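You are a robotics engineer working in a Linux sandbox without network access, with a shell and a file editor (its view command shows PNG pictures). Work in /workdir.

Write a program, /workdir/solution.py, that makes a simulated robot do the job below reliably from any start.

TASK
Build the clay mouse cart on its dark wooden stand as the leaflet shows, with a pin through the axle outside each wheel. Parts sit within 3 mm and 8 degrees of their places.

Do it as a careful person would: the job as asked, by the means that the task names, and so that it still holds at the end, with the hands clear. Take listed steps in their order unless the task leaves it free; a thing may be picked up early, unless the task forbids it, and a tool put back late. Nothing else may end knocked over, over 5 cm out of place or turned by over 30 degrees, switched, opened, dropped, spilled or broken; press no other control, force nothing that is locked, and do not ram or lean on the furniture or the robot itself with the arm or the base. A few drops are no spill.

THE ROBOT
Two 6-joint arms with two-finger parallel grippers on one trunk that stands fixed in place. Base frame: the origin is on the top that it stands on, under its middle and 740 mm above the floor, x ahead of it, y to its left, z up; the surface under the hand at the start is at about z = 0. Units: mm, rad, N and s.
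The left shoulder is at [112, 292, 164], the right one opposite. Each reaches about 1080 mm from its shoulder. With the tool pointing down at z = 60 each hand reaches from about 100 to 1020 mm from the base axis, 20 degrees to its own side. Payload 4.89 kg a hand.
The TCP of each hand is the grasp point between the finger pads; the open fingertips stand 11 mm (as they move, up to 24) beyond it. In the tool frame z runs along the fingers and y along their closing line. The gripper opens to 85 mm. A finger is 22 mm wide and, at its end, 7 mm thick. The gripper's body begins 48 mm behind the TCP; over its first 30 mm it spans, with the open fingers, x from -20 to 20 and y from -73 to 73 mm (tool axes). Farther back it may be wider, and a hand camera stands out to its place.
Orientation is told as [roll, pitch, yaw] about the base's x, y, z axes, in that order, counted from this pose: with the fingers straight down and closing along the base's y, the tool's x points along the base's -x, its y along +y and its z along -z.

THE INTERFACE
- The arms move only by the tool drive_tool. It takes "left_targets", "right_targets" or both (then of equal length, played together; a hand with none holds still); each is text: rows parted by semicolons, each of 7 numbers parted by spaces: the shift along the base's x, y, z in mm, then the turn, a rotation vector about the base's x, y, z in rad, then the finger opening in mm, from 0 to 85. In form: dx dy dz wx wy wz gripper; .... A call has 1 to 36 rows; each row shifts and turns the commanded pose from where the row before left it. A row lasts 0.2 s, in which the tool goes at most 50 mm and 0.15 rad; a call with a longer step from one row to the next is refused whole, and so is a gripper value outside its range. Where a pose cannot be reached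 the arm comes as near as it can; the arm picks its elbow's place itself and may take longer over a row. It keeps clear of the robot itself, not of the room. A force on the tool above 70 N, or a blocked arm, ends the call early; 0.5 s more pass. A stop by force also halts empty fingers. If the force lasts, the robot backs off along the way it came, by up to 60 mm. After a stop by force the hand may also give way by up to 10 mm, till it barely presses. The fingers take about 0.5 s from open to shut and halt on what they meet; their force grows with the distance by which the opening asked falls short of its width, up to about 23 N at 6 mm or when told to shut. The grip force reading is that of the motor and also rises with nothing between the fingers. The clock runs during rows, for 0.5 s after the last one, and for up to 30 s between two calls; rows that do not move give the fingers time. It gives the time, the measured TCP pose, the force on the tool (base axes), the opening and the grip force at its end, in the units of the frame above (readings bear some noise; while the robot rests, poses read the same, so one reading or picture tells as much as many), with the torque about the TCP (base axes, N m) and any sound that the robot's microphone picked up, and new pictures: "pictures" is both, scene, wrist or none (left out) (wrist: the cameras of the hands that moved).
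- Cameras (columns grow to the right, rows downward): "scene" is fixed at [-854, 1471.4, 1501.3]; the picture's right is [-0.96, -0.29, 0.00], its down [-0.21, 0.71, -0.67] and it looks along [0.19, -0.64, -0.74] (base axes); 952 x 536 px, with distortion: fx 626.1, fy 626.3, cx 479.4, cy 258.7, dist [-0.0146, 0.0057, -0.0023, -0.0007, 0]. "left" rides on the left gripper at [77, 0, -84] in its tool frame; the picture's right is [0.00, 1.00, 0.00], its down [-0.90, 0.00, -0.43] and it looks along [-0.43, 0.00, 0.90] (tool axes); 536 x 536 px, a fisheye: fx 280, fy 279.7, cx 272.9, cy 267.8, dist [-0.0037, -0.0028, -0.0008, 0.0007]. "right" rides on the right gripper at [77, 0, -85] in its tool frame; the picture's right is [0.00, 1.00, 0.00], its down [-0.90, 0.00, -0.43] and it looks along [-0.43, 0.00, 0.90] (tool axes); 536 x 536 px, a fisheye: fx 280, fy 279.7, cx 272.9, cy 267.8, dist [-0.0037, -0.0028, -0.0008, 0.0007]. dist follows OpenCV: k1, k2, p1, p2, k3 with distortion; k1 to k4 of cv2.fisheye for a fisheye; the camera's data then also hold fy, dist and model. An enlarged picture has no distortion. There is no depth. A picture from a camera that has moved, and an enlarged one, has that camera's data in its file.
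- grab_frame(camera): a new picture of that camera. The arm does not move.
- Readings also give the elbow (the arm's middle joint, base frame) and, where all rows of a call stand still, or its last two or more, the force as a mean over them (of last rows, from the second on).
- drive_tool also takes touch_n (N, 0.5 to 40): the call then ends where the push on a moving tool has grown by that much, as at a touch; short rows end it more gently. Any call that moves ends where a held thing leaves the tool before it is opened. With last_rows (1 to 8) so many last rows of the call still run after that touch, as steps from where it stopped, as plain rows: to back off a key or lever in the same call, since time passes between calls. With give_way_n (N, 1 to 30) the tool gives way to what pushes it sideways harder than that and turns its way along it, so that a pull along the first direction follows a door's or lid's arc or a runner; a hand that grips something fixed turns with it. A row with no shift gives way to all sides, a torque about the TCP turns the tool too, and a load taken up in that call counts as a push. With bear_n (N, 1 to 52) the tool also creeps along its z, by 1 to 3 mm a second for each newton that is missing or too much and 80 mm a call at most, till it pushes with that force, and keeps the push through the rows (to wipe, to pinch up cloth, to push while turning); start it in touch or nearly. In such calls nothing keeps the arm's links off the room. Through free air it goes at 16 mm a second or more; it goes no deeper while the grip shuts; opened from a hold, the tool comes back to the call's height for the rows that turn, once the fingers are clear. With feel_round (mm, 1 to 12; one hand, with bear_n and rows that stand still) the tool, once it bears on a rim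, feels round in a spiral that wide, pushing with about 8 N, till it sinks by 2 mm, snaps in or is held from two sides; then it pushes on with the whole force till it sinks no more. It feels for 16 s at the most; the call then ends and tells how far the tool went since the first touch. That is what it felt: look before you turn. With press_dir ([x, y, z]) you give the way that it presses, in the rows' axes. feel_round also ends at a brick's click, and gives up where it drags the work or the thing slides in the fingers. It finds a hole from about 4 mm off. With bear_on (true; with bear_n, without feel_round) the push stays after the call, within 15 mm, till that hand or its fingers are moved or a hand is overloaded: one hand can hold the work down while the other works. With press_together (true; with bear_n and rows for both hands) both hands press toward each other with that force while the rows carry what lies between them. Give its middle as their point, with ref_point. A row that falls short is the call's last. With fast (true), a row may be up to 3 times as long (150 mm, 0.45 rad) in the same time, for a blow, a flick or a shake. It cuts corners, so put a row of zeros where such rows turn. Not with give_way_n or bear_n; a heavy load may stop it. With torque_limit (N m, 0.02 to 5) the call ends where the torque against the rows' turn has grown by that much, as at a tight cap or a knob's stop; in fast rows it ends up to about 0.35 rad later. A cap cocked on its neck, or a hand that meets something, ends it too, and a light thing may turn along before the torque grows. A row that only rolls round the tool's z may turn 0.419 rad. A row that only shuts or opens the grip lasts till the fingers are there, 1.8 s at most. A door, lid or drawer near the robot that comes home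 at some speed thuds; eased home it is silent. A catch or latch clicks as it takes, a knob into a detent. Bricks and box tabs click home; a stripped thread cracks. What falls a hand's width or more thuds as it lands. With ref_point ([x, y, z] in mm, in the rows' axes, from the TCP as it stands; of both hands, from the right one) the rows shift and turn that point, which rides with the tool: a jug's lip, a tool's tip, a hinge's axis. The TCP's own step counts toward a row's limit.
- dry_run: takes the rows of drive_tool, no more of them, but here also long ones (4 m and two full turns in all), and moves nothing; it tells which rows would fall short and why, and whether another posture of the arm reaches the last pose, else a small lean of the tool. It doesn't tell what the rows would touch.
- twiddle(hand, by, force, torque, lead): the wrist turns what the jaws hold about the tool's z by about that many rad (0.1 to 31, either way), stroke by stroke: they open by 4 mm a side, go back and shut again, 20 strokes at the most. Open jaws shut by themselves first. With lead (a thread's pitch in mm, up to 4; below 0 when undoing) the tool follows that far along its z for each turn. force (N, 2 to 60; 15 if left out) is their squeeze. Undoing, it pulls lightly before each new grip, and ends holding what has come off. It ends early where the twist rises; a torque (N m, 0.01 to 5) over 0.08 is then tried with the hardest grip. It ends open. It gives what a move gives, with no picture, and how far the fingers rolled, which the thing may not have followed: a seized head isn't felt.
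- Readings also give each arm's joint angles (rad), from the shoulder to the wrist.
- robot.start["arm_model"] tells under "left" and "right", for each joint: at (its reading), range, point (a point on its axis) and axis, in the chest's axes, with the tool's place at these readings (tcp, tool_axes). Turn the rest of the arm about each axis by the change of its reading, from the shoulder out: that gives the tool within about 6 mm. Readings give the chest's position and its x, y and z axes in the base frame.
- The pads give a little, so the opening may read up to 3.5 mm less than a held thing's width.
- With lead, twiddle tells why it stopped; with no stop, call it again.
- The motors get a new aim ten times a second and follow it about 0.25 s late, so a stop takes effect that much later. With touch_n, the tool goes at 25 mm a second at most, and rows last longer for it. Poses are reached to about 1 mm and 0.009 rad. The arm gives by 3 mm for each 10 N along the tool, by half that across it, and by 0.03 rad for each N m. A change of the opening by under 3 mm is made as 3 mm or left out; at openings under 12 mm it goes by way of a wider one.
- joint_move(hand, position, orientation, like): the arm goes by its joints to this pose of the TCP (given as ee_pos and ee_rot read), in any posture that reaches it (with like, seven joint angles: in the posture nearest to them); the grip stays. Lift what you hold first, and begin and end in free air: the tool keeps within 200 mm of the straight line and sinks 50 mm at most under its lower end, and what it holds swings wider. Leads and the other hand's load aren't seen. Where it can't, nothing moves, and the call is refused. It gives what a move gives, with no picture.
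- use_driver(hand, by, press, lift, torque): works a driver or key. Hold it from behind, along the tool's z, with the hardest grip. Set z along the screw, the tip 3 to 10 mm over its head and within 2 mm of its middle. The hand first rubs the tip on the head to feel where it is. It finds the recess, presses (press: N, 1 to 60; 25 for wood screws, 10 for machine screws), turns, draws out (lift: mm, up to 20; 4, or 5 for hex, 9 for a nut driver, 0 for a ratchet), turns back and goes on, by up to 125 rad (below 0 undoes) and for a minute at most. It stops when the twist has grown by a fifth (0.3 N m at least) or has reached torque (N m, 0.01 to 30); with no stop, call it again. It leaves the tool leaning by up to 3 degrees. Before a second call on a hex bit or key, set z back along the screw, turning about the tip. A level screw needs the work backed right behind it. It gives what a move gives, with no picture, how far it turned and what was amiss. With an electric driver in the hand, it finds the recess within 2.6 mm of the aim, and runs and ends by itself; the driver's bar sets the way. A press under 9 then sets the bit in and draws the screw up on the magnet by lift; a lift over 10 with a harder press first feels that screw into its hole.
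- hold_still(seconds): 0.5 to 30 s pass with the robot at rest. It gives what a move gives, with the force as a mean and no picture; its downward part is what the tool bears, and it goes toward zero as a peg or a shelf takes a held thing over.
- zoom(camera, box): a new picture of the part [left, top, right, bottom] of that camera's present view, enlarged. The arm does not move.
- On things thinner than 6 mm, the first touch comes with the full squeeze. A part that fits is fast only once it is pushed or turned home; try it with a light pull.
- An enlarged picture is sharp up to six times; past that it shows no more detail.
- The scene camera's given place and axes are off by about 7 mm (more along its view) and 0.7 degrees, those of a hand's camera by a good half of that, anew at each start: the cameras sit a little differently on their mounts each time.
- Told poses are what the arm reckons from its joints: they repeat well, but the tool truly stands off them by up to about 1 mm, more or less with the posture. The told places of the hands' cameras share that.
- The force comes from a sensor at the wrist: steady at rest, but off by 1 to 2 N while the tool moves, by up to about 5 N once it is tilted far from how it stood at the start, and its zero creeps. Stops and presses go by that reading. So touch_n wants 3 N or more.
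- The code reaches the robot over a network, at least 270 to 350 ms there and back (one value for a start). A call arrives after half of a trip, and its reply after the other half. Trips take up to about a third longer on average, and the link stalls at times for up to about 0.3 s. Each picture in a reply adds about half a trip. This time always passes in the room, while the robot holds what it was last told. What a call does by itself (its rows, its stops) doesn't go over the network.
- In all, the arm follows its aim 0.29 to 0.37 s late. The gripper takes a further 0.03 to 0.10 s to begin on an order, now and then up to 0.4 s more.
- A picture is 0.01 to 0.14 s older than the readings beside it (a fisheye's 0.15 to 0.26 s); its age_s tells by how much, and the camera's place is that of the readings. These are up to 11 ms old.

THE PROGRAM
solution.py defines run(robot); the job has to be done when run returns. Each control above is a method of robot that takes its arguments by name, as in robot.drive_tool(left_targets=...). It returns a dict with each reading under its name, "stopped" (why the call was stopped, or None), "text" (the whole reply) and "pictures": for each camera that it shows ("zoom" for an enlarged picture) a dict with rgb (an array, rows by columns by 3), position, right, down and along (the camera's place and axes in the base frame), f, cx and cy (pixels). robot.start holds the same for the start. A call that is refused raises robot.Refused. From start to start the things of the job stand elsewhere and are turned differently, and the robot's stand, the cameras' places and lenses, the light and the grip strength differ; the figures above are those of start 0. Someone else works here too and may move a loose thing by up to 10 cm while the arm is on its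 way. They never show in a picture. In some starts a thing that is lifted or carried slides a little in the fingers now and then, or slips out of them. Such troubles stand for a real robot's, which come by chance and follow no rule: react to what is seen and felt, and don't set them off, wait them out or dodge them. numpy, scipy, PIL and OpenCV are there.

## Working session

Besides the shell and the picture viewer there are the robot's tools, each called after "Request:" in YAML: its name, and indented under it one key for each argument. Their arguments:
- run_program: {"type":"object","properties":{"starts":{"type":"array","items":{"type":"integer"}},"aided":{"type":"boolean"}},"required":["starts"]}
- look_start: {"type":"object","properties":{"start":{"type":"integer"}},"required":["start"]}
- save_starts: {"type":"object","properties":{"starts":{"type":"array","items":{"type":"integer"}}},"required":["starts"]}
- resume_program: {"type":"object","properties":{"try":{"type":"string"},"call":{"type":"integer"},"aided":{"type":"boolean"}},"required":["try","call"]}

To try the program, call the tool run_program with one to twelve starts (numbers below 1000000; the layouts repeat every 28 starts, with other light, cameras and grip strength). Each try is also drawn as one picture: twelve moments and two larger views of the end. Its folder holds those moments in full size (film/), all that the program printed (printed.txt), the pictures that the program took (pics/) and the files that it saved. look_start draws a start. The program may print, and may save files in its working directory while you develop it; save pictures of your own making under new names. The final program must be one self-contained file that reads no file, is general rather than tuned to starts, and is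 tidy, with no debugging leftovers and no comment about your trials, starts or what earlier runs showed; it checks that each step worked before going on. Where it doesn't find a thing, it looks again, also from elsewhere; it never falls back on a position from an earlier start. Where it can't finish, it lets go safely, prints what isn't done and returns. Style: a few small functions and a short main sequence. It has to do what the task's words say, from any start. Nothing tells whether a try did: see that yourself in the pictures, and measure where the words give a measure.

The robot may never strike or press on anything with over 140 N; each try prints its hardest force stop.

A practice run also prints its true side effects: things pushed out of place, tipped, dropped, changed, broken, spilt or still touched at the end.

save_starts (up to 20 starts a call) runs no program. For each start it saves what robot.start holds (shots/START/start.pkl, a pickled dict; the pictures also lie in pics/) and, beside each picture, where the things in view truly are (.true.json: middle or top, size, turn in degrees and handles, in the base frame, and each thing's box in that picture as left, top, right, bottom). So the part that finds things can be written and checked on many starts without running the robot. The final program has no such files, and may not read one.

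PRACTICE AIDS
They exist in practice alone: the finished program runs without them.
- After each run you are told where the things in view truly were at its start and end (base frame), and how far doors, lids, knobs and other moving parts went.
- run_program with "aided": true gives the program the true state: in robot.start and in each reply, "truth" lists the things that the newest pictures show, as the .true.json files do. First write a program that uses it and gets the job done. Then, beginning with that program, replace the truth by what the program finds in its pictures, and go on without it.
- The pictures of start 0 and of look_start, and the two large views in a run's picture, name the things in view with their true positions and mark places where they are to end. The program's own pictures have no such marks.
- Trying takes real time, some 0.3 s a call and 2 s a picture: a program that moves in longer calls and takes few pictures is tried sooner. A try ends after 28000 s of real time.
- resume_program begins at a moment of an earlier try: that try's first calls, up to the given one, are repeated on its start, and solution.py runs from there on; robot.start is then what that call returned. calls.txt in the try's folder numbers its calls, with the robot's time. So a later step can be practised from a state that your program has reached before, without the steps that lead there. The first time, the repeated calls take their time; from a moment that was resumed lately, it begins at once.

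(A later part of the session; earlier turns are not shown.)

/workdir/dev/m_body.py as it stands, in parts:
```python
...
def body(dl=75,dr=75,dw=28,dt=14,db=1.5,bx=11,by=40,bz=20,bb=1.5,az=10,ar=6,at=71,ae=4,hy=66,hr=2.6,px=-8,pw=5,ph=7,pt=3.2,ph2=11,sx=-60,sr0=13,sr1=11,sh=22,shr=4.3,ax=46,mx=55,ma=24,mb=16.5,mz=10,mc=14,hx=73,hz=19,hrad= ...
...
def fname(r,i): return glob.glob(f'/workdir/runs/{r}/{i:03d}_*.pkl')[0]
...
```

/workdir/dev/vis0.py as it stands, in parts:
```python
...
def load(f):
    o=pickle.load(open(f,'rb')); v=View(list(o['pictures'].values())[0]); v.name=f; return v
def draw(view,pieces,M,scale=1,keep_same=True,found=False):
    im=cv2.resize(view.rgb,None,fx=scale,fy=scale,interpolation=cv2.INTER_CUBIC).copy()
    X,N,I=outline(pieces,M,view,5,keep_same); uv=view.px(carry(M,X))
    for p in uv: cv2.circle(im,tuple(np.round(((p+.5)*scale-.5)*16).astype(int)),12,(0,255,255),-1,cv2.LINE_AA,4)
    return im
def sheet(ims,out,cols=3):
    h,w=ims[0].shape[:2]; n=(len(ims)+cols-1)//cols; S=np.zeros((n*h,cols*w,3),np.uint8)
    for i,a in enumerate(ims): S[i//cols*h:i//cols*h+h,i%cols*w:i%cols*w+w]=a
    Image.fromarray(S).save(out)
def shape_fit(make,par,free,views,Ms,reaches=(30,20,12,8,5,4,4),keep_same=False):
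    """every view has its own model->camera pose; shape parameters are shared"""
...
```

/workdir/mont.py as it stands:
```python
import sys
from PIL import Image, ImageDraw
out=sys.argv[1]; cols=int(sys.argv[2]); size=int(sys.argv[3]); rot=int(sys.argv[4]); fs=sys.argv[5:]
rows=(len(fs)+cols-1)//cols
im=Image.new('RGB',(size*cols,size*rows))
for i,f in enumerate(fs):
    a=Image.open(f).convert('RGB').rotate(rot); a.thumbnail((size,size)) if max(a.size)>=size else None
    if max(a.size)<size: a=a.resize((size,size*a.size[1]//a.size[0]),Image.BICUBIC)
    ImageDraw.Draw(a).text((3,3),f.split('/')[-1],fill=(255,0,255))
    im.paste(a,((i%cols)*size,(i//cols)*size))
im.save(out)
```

```bash
cd /workdir; ls runs/005_start2 runs/005_start2/pics | head -100; cat dev/e2.py; cat dev/e3.py
```

```text
runs/005_start2:
000_leaf.pkl
001_leaf.pkl
002_leaf.pkl
003_leaf.pkl
004_leaf.pkl
005_leaf.pkl
006_leaf.pkl
007_stand.pkl
008_stand.pkl
009_stand.pkl
010_stand.pkl
011_part.pkl
012_part.pkl
013_part.pkl
014_part.pkl
015_part.pkl
016_part.pkl
017_part.pkl
018_part.pkl
019_part.pkl
020_part.pkl
021_part.pkl
022_part.pkl
023_body.pkl
024_body.pkl
025_body.pkl
026_body.pkl
027_body.pkl
028_body.pkl
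029_body.pkl
030_body.pkl
031_body.pkl
032_body.pkl
033_body.pkl
034_body.pkl
035_body.pkl
036_body.pkl
037_body.pkl
calls.txt
film
film.png
pics
printed.txt
solution.py

runs/005_start2/pics:
000_left.json
000_left.png
000_right.json
000_right.png
000_scene.json
000_scene.png
005_zoom.json
005_zoom.png
006_zoom.json
006_zoom.png
007_zoom.json
007_zoom.png
008_zoom.json
008_zoom.png
009_zoom.json
009_zoom.png
010_zoom.json
010_zoom.png
011_zoom.json
011_zoom.png
015_zoom.json
015_zoom.png
017_zoom.json
017_zoom.png
020_zoom.json
020_zoom.png
023_zoom.json
023_zoom.png
027_zoom.json
027_zoom.png
029_zoom.json
029_zoom.png
032_zoom.json
032_zoom.png
034_zoom.json
034_zoom.png
037_zoom.json
037_zoom.png
039_zoom.json
039_zoom.png
042_zoom.json
042_zoom.png
044_zoom.json
044_zoom.png
047_zoom.json
047_zoom.png
049_zoom.json
049_zoom.png
051_zoom.json
051_zoom.png
054_zoom.json
054_zoom.png
057_zoom.json
def run(robot):
    b=Bot(robot)
    b.go('left',[350,620,350],ori())
    b.go('right',[400,60,300],ori())
    b.go('right',[450,100,260],ori(0,-35))
    for y,x,z in ((20,550,68),(115,550,68),(305,620,180),(20,620,180),(210,620,180),(115,620,180),(305,550,70)):
        zoom_at(b,'right',[x,y,z],100,'leaf')
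    # stand
    b.go('right',[400,100,300],ori())
    for yaw,pitch in ((0,25.5),(0,-20),(90,-20),(90,25.5)):
        R=ori(yaw,pitch); P=[340,158,60]
        b.go('right',look_pose(P,R,230),R)
        zoom_at(b,'right',P,110,'stand')
    b.go('right',[400,0,300],ori())
    for P,size,views in (([338,6,41],90,((0,25.5),(90,-25),(0,-20))),([427,6,42],70,((0,-25),(90,-25))),([218,-55,38],80,((0,25.5),(90,-25),(150,-25),(-60,-25))),([526,-112,46],140,((0,25.5),(0,-25),(-45,-25)))):
        for yaw,pitch in views:
            R=ori(yaw,pitch)
            b.go('right',look_pose(P,R,260),R)
            zoom_at(b,'right',P,size,'part')
    b.go('right',[400,-150,300],ori())
    P=np.array([322,453,48.])
    for yaw,pitch in ((-20,25.5),(70,25.5),(70,-25),(-20,-25),(-110,-25)):
        R=ori(yaw,pitch)
        b.go('left',look_pose(P,R,260),R)
        zoom_at(b,'left',P,190,'body')
        for s in (-1,1):
            zoom_at(b,'left',P+s*45*np.array([np.cos(np.radians(70)),np.sin(np.radians(70)),0]),100,'body')
def grip(b,h,g):
    b.g[h]=g; o=b.drive(h,[[0,0,0,0,0,0,g]]); print('grip',g,o[h+'_width'],o[h+'_gripper_force'],o[h+'_wrist_force']); return o
def show(b,h,name,size,poses,off):
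    k='left' if h=='right' else 'right'
    for R in poses:
        if goj(b,h,[380,150,300],R) is None: continue
        o=b.r.hold_still(seconds=0.5); print('force',o[h+'_wrist_force'],o[h+'_torque'])
        p,Q=b.pose(h)
        zoom_at(b,k,p+Q@np.array([0,0,off]),size,name)
    zoom_at(b,h,p+Q@np.array([0,0,off]),size,name+'_own')
def run(robot):
    b=Bot(robot)
    goj(b,'right',[400,-200,300],ori()); goj(b,'left',[400,400,300],ori())
    for d in ([0,0,0],[1,0,0],[1,0,0],[0.3,0,0],[-0.3,0,0],[0,0.5,0],[0,0,-1],[20,0,0],[-20,0,0],[0,0,-20],[0,0,20]):
        o=b.drive('left',[d+[0,0,0,85]]); p,R=b.pose('left'); c=b.r.zoom(camera='left',box=[200,200,300,300])['pictures']['zoom']
        print(d,p,np.round(o['left_ee_rot'],4),c['position'],c['along'],np.round(fk('left',np.delete(o['left_joint angles'],2))[0],1))
    print(robot.dry_run(left_targets='-250 0 -200 0 0 0 85; 0 0 0 0 0 1.5 85')['text'])
    print(robot.dry_run(left_targets='-50 0 -100 0 0 0 85'))
    # body
    R=ori(-14); goj(b,'left',[388.4,447,150],R); b.go('left',[388.4,447,46],R,step=20); grip(b,'left',0)
    zoom_at(b,'left',[388.4,447,40],200,'bodyheld')
    b.go('left',[388.4,447,280],R,step=20)
    Rr=ori(90,-50); goj(b,'right',[380,-60,250],Rr)
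    show(b,'left','body',200,[ori(0),ori(-90),ori(-90,-40),ori(0,0,-40),ori(0,0,-70)],10)
    zoom_at(b,'right',b.pose('left')[0],100,'under')
    goj(b,'left',[388.4,447,280],R); b.go('left',[388.4,447,46.5],R,step=20); grip(b,'left',85); b.go('left',[388.4,447,200],R)
    # pin
    R=ori(0); grip(b,'left',40); goj(b,'left',[498,315,150],R); b.go('left',[498,315,76],R,step=20); grip(b,'left',0)
    b.go('left',[498,315,150],R,step=10); b.go('left',[450,315,250],R)
    show(b,'left','pin',90,[ori(0),ori(-90),ori(0,0,-40)],30)
    for R in (ori(0),ori(-90),ori(90)):
        goj(b,'left',[380,180,230],R); zoom_at(b,'right',[380,180,290],260,'hand')
    R=ori(0); goj(b,'left',[450,315,250],R); b.go('left',[498,315,130],R); o=b.go('left',[498,315,76],R,step=10,touch_n=4); grip(b,'left',40); b.go('left',[498,315,200],R)
    grip(b,'left',85)
    for R in (ori(0),ori(-90),ori(90)):
        goj(b,'left',[380,180,230],R); zoom_at(b,'right',[380,180,290],260,'hand')
    goj(b,'left',[380,450,300],ori())
    # throne
    R=ori(125); goj(b,'right',[351,-103,200],R); b.go('right',[351,-103,42],R,step=20); 
    R=ori(125)
    b.go('right',[351,-103,200],R); R=ori(35); goj(b,'right',[351,-103,150],R); b.go('right',[351,-103,40],R,step=20); grip(b,'right',0); b.go('right',[351,-103,280],R,step=20)
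    goj(b,'left',[380,340,250],ori(-90,-50))
    show(b,'right','throne',100,[ori(0),ori(90),ori(90,-40),ori(90,-75)],10)
    goj(b,'right',[351,-103,280],R); b.go('right',[351,-103,40.5],R,step=20); grip(b,'right',85); b.go('right',[351,-103,250],R)
    P=np.array([631,-336,46.])
    for yaw,pitch in ((0,25.5),(0,-25),(-45,-25),(45,-25)):
        R=ori(yaw,pitch)
        if goj(b,'right',look_pose(P,R,260),R): zoom_at(b,'right',P,140,'parasol')
    goj(b,'right',[450,-250,350],ori(-60,-60)); b.shot('right','shelf')
    goj(b,'right',[450,-100,300],ori(-30,-70)); b.shot('right','shelf')
```

View /workdir/start0/pics/000_scene.png

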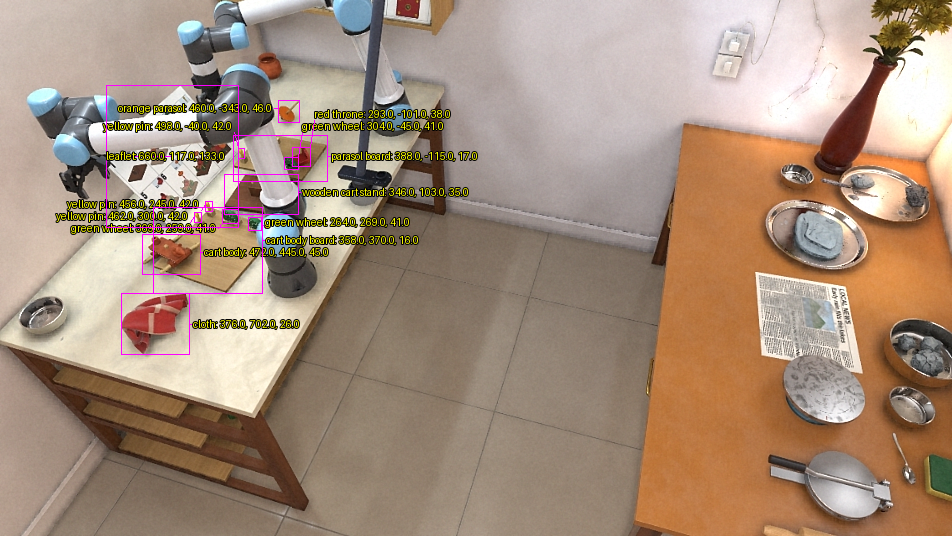

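```bash
cd /workdir; python mont.py pics/a.png 3 536 0 runs/005_start2/pics/0{05,06,07,08,09,10}_zoom.png; python mont.py pics/b.png 2 536 0 runs/005_start2/pics/011_zoom.png start0/pics/000_right.png
```

```text
(no output)
```

View /workdir/pics/a.png

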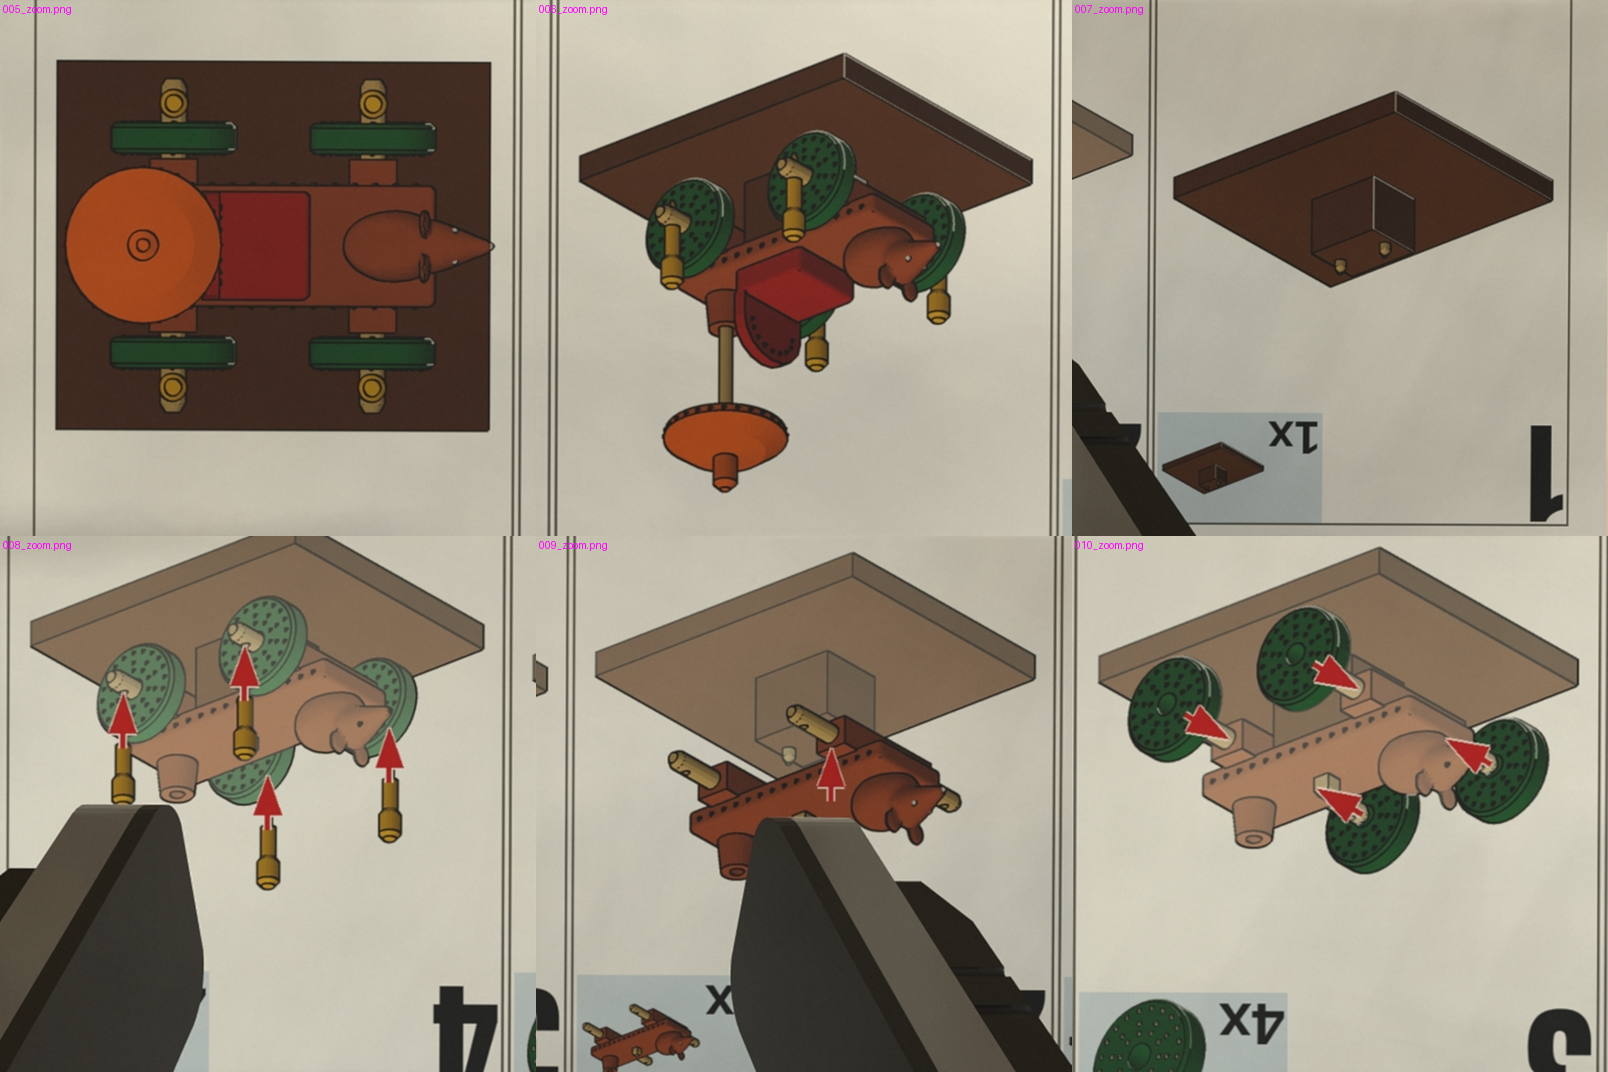

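View /workdir/pics/b.png

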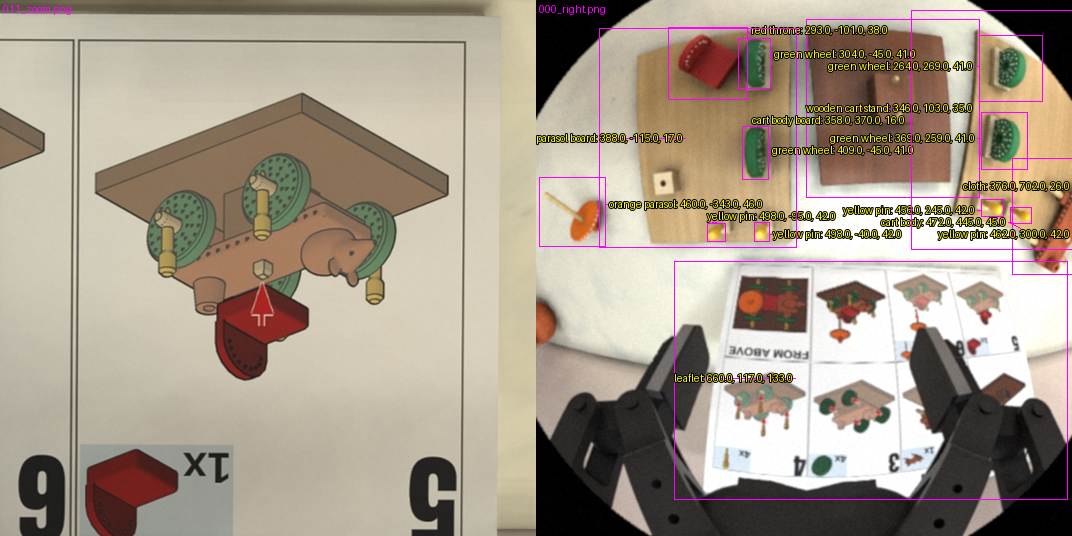

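```bash
cd /workdir/dev; cat >> m_body.py <<'E'
    free=[k for k in par if k not in('dl','ax')]
    free=[k for k in par if k not in('ax',)]
    par,Ms=shape_fit(body,par,free,V,Ms,(8,8,8,8,6,6,5,4,4,4,4))
    pickle.dump((par,Ms),open('body.pkl','wb'))
    sheet([draw(v,body(**par),M) for v,M in zip(V,Ms)][:9],'/workdir/pics/a.png',3)
    sheet([draw(v,body(**par),M) for v,M in zip(V,Ms)][9:],'/workdir/pics/b.png',3)
    for v,M in zip(V,Ms):
        T=v.T@M; print(T[:3,3],Rotation.from_matrix(T[:3,:3]).as_euler('xyz',degrees=True))
E
time python m_body.py
```

```text
rms 1.3414905543550968 {}
rms 0.5494485733335005 {'dl': '74.84+-0.03', 'dr': '74.45+-0.03', 'dw': '27.66+-0.01', 'dt': '11.93+-0.05', 'db': '0.99+-0.05', 'bx': '10.79+-0.02', 'by': '39.72+-0.02', 'bz': '16.87+-0.05', 'bb': '1.40+-0.04', 'az': '8.43+-0.03', 'ar': '5.90+-0.01', 'at': '72.83+-0.12', 'ae': '3.39+-0.08', 'hy': '65.34+-0.05', 'hr': '2.27+-0.03', 'px': '-8.36+-0.05', 'pw': '5.06+-0.02', 'ph': '6.25+-0.54', 'pt': '4.74+-0.15', 'ph2': '10.01+-0.70', 'sx': '-59.91+-0.06', 'sr0': '11.99+-0.04', 'sr1': '9.97+-0.03', 'sh': '20.38+-0.05', 'shr': '4.15+-0.02', 'mx': '56.37+-0.12', 'ma': '23.81+-0.13', 'mb': '16.26+-0.07', 'mz': '11.88+-0.17', 'mc': '17.59+-0.21', 'hx': '73.87+-0.10', 'hz': '21.22+-0.10', 'hrad': '12.57+-0.03', 'nx': '101.82+-0.08', 'nz': '19.90+-0.13', 'ux': '20.18+-0.03', 'ur': '4.39+-0.02'}
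[325.7  465.28  32.24] [   0.2     0.05 -109.47]
[325.88 465.67  32.71] [   0.2    -1.07 -109.5 ]
[325.59 465.05  33.35] [   0.18    0.01 -109.5 ]
[326.53 465.55  32.28] [  -0.09    0.17 -109.54]
[326.61 465.8   32.42] [  -0.02   -0.98 -109.5 ]
[326.44 465.28  33.27] [  -0.08    0.07 -109.5 ]
[325.35 462.92  31.27] [   0.09    0.14 -109.56]
[325.39 462.85  31.59] [   0.02    0.22 -109.51]
[325.39 462.84  31.76] [   0.05    0.07 -109.51]
[324.52 463.4   31.2 ] [   0.2     0.11 -109.57]
[324.15 463.3   31.93] [   0.12    0.55 -109.47]
[325.6  466.36  31.  ] [   0.49   -1.66 -110.84]
[381.27 139.33 287.37] [-0.47  0.3  -0.59]
[381.14 139.62 287.79] [ -0.51   0.08 -89.6 ]
[380.56 129.53 291.56] [  0.15 -39.43 -90.33]
[380.34 127.73 290.92] [-40.18   0.45  -0.08]
[380.48 124.81 298.91] [-69.51   0.48  -0.07]
[380.39 125.62 299.05] [-70.69   0.56  -0.22]
real	0m22.543s
user	0m24.559s
sys	0m0.346s
```

View /workdir/pics/a.png

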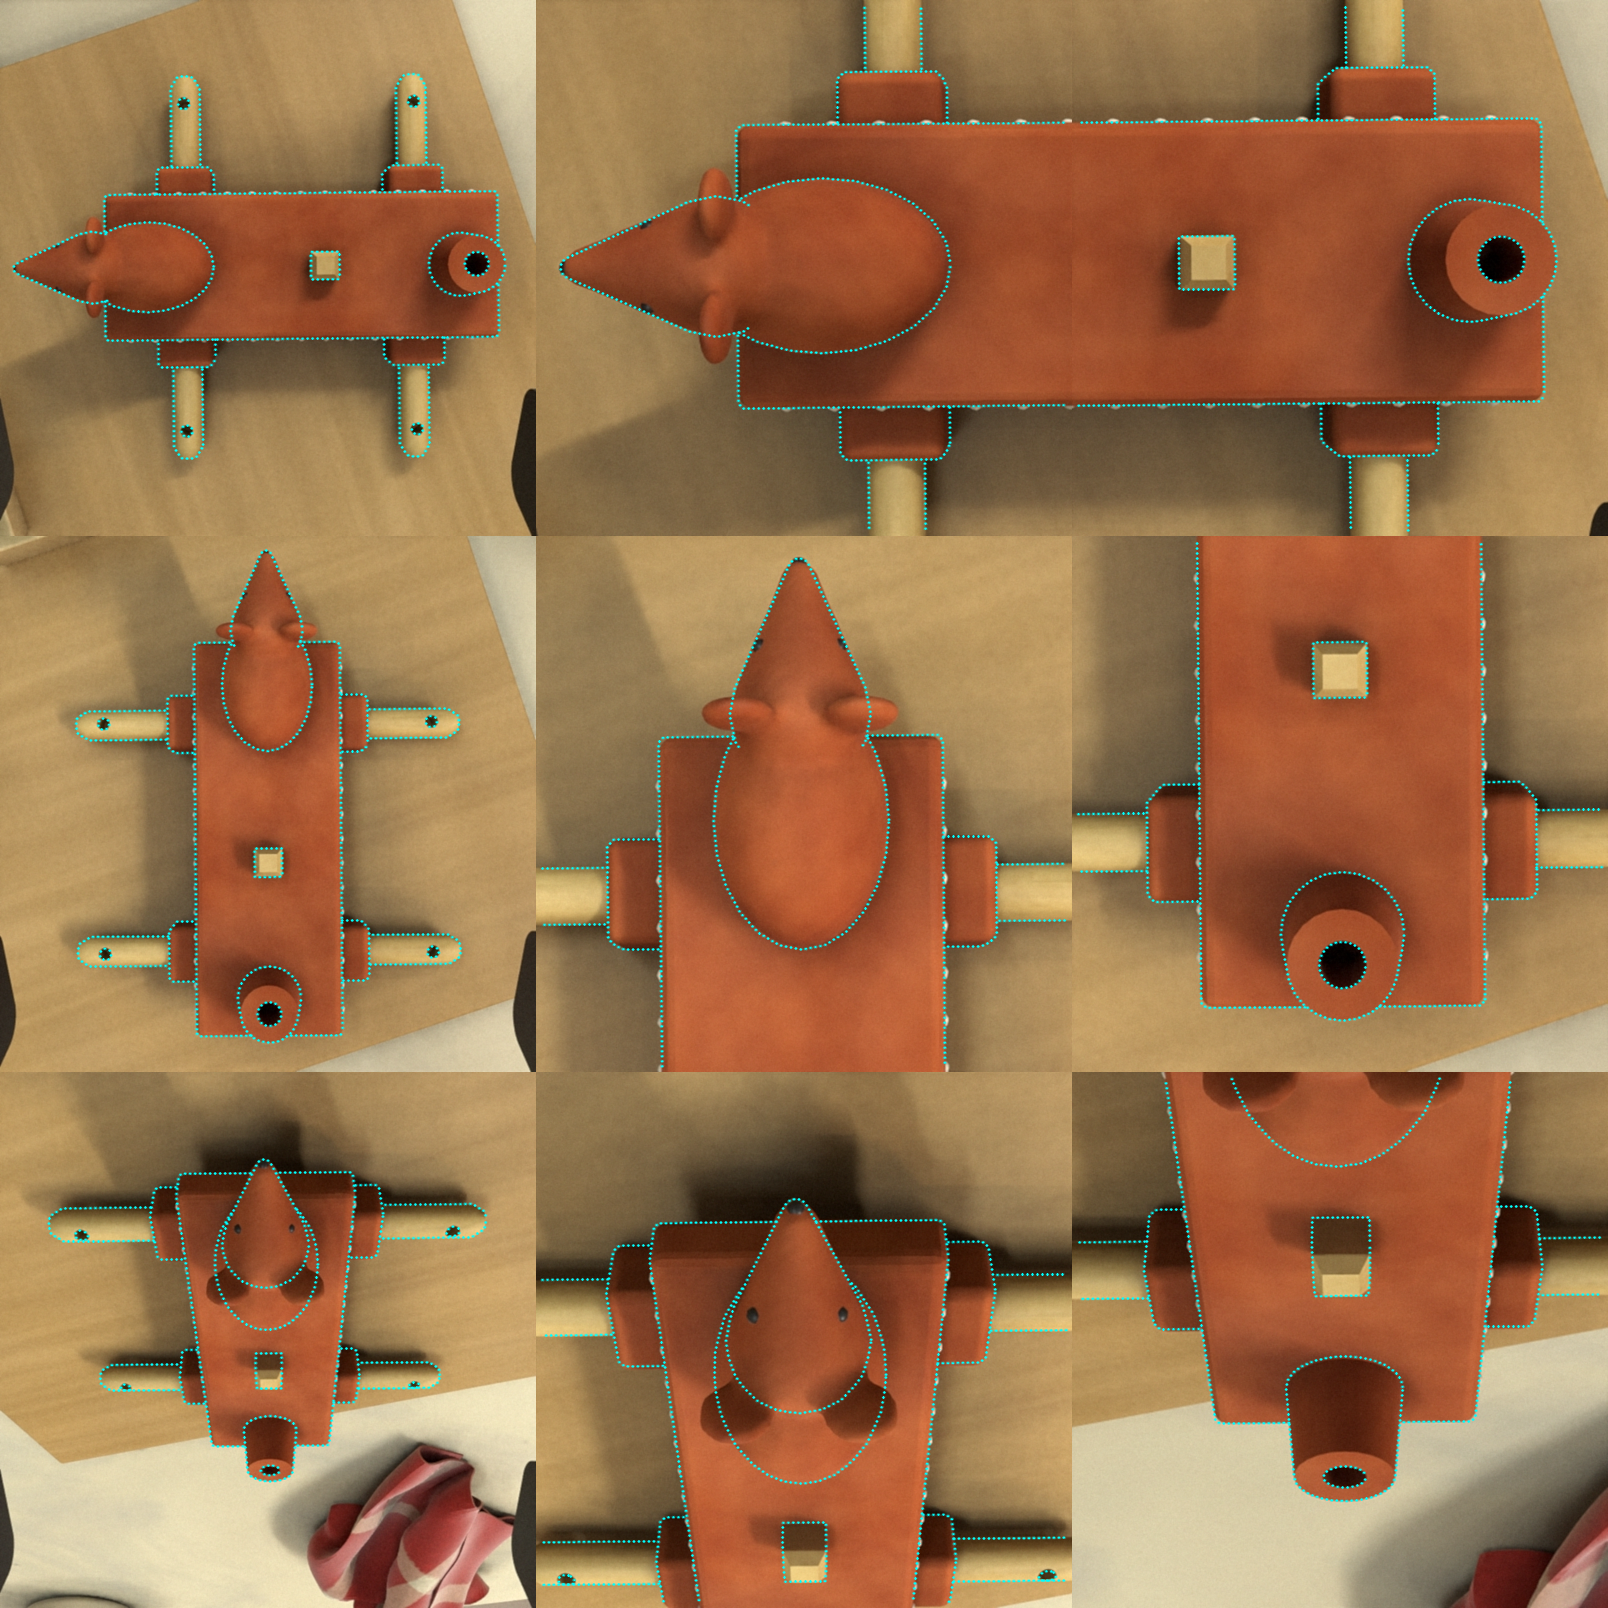

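View /workdir/pics/b.png

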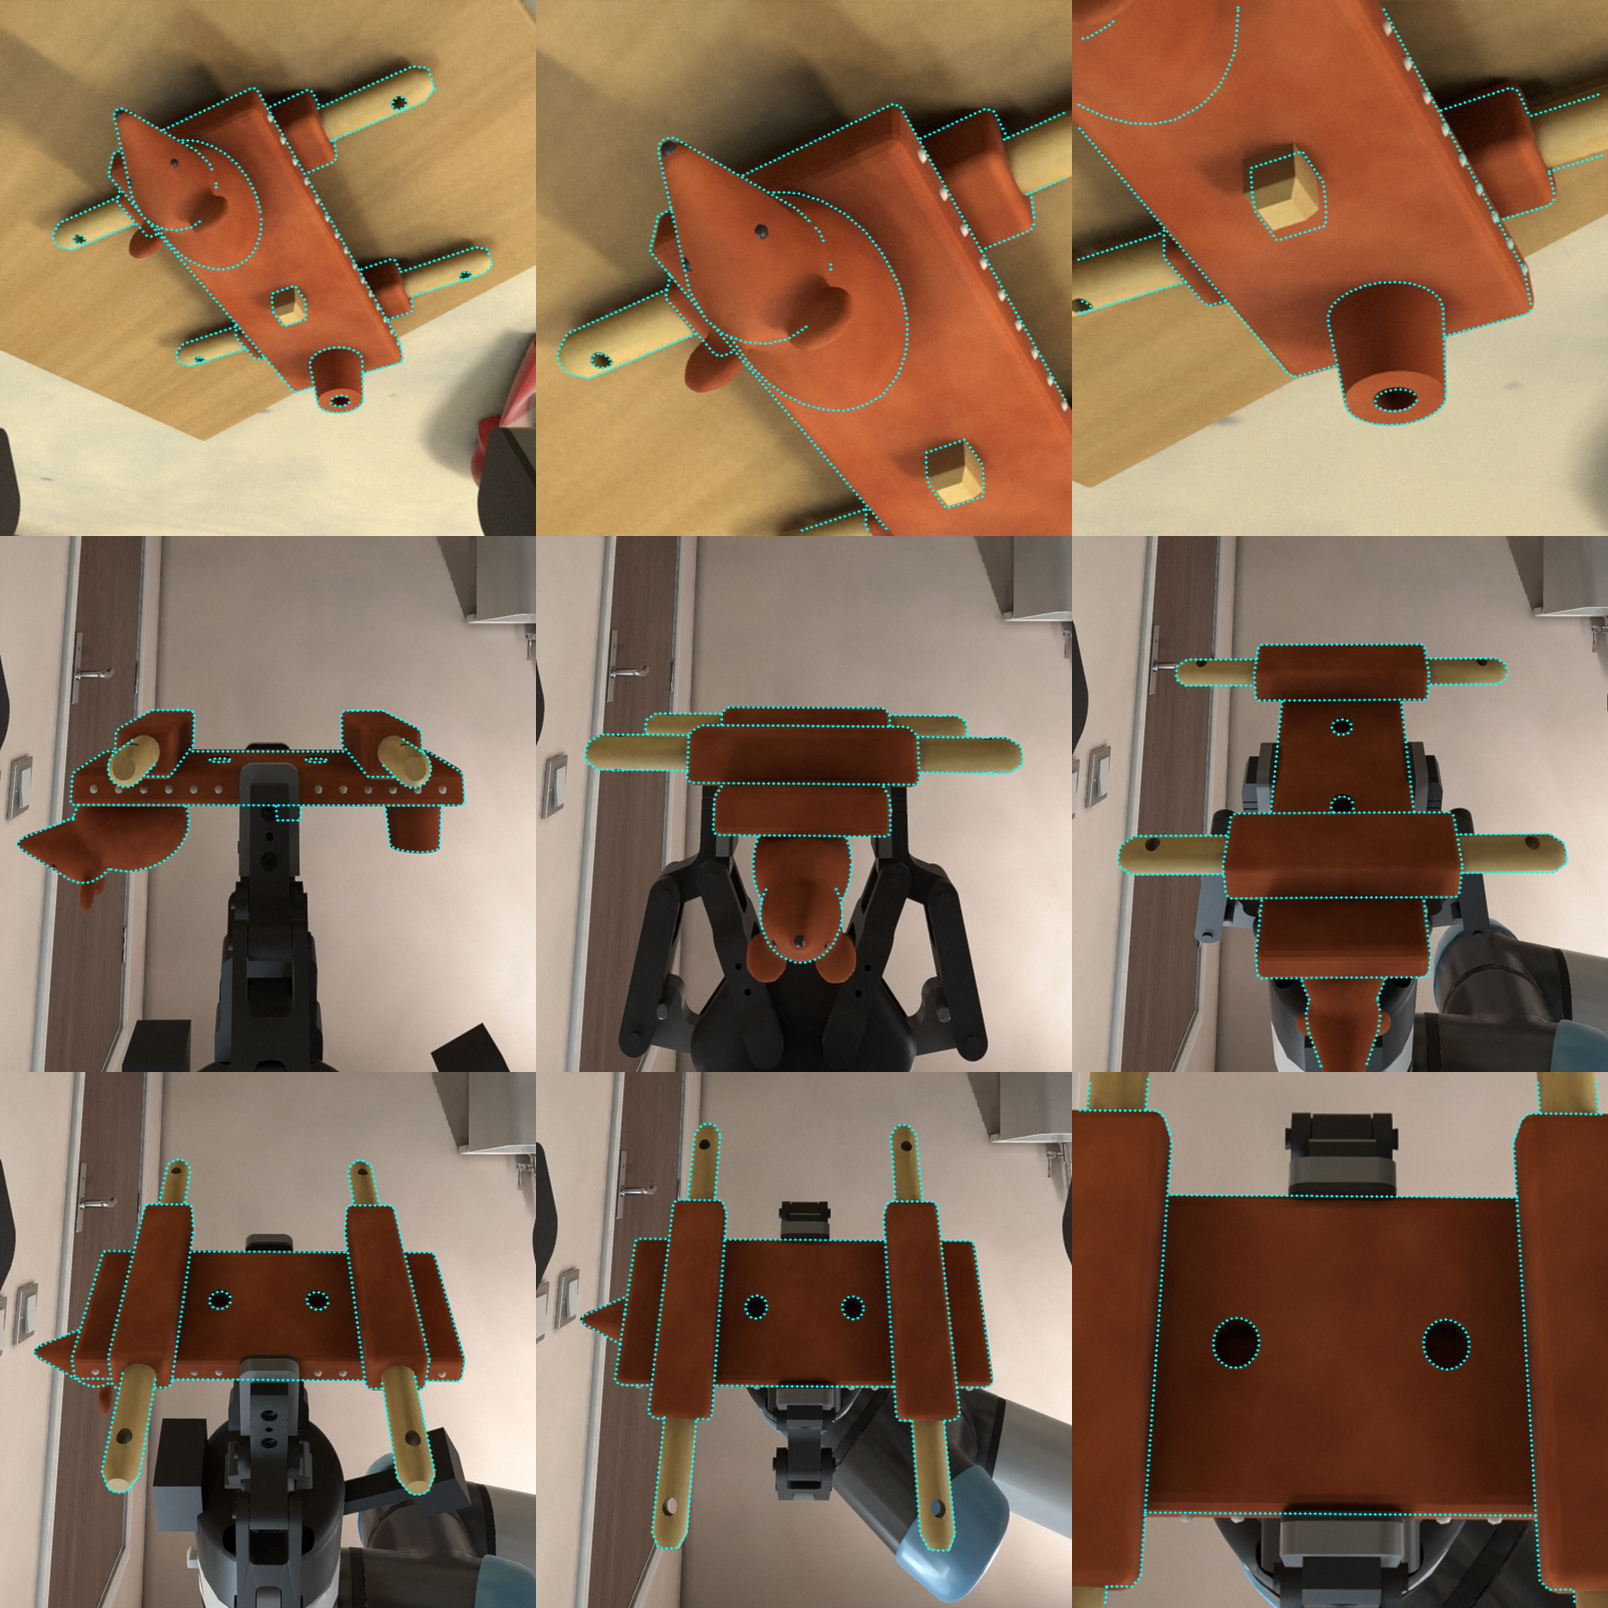

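```bash
cd /workdir/dev; cat > show.py <<'E'
import sys
from m_body import *
r=sys.argv[1]; idx=[int(a) for a in sys.argv[3:]]
sheet([load(fname(r,i)).rgb for i in idx],'/workdir/pics/%s.png'%sys.argv[2],3)
E
python show.py 005_start2 a 7 8 9 10 11 12 13 14 15; python show.py 005_start2 b 16 17 18 19 20 21 22; python show.py 006_start11 c 8 9 10 11 18 19 20 21 22;  python show.py 006_start11 d 23 24 25 26 0 6
```

```text
(no output)
```

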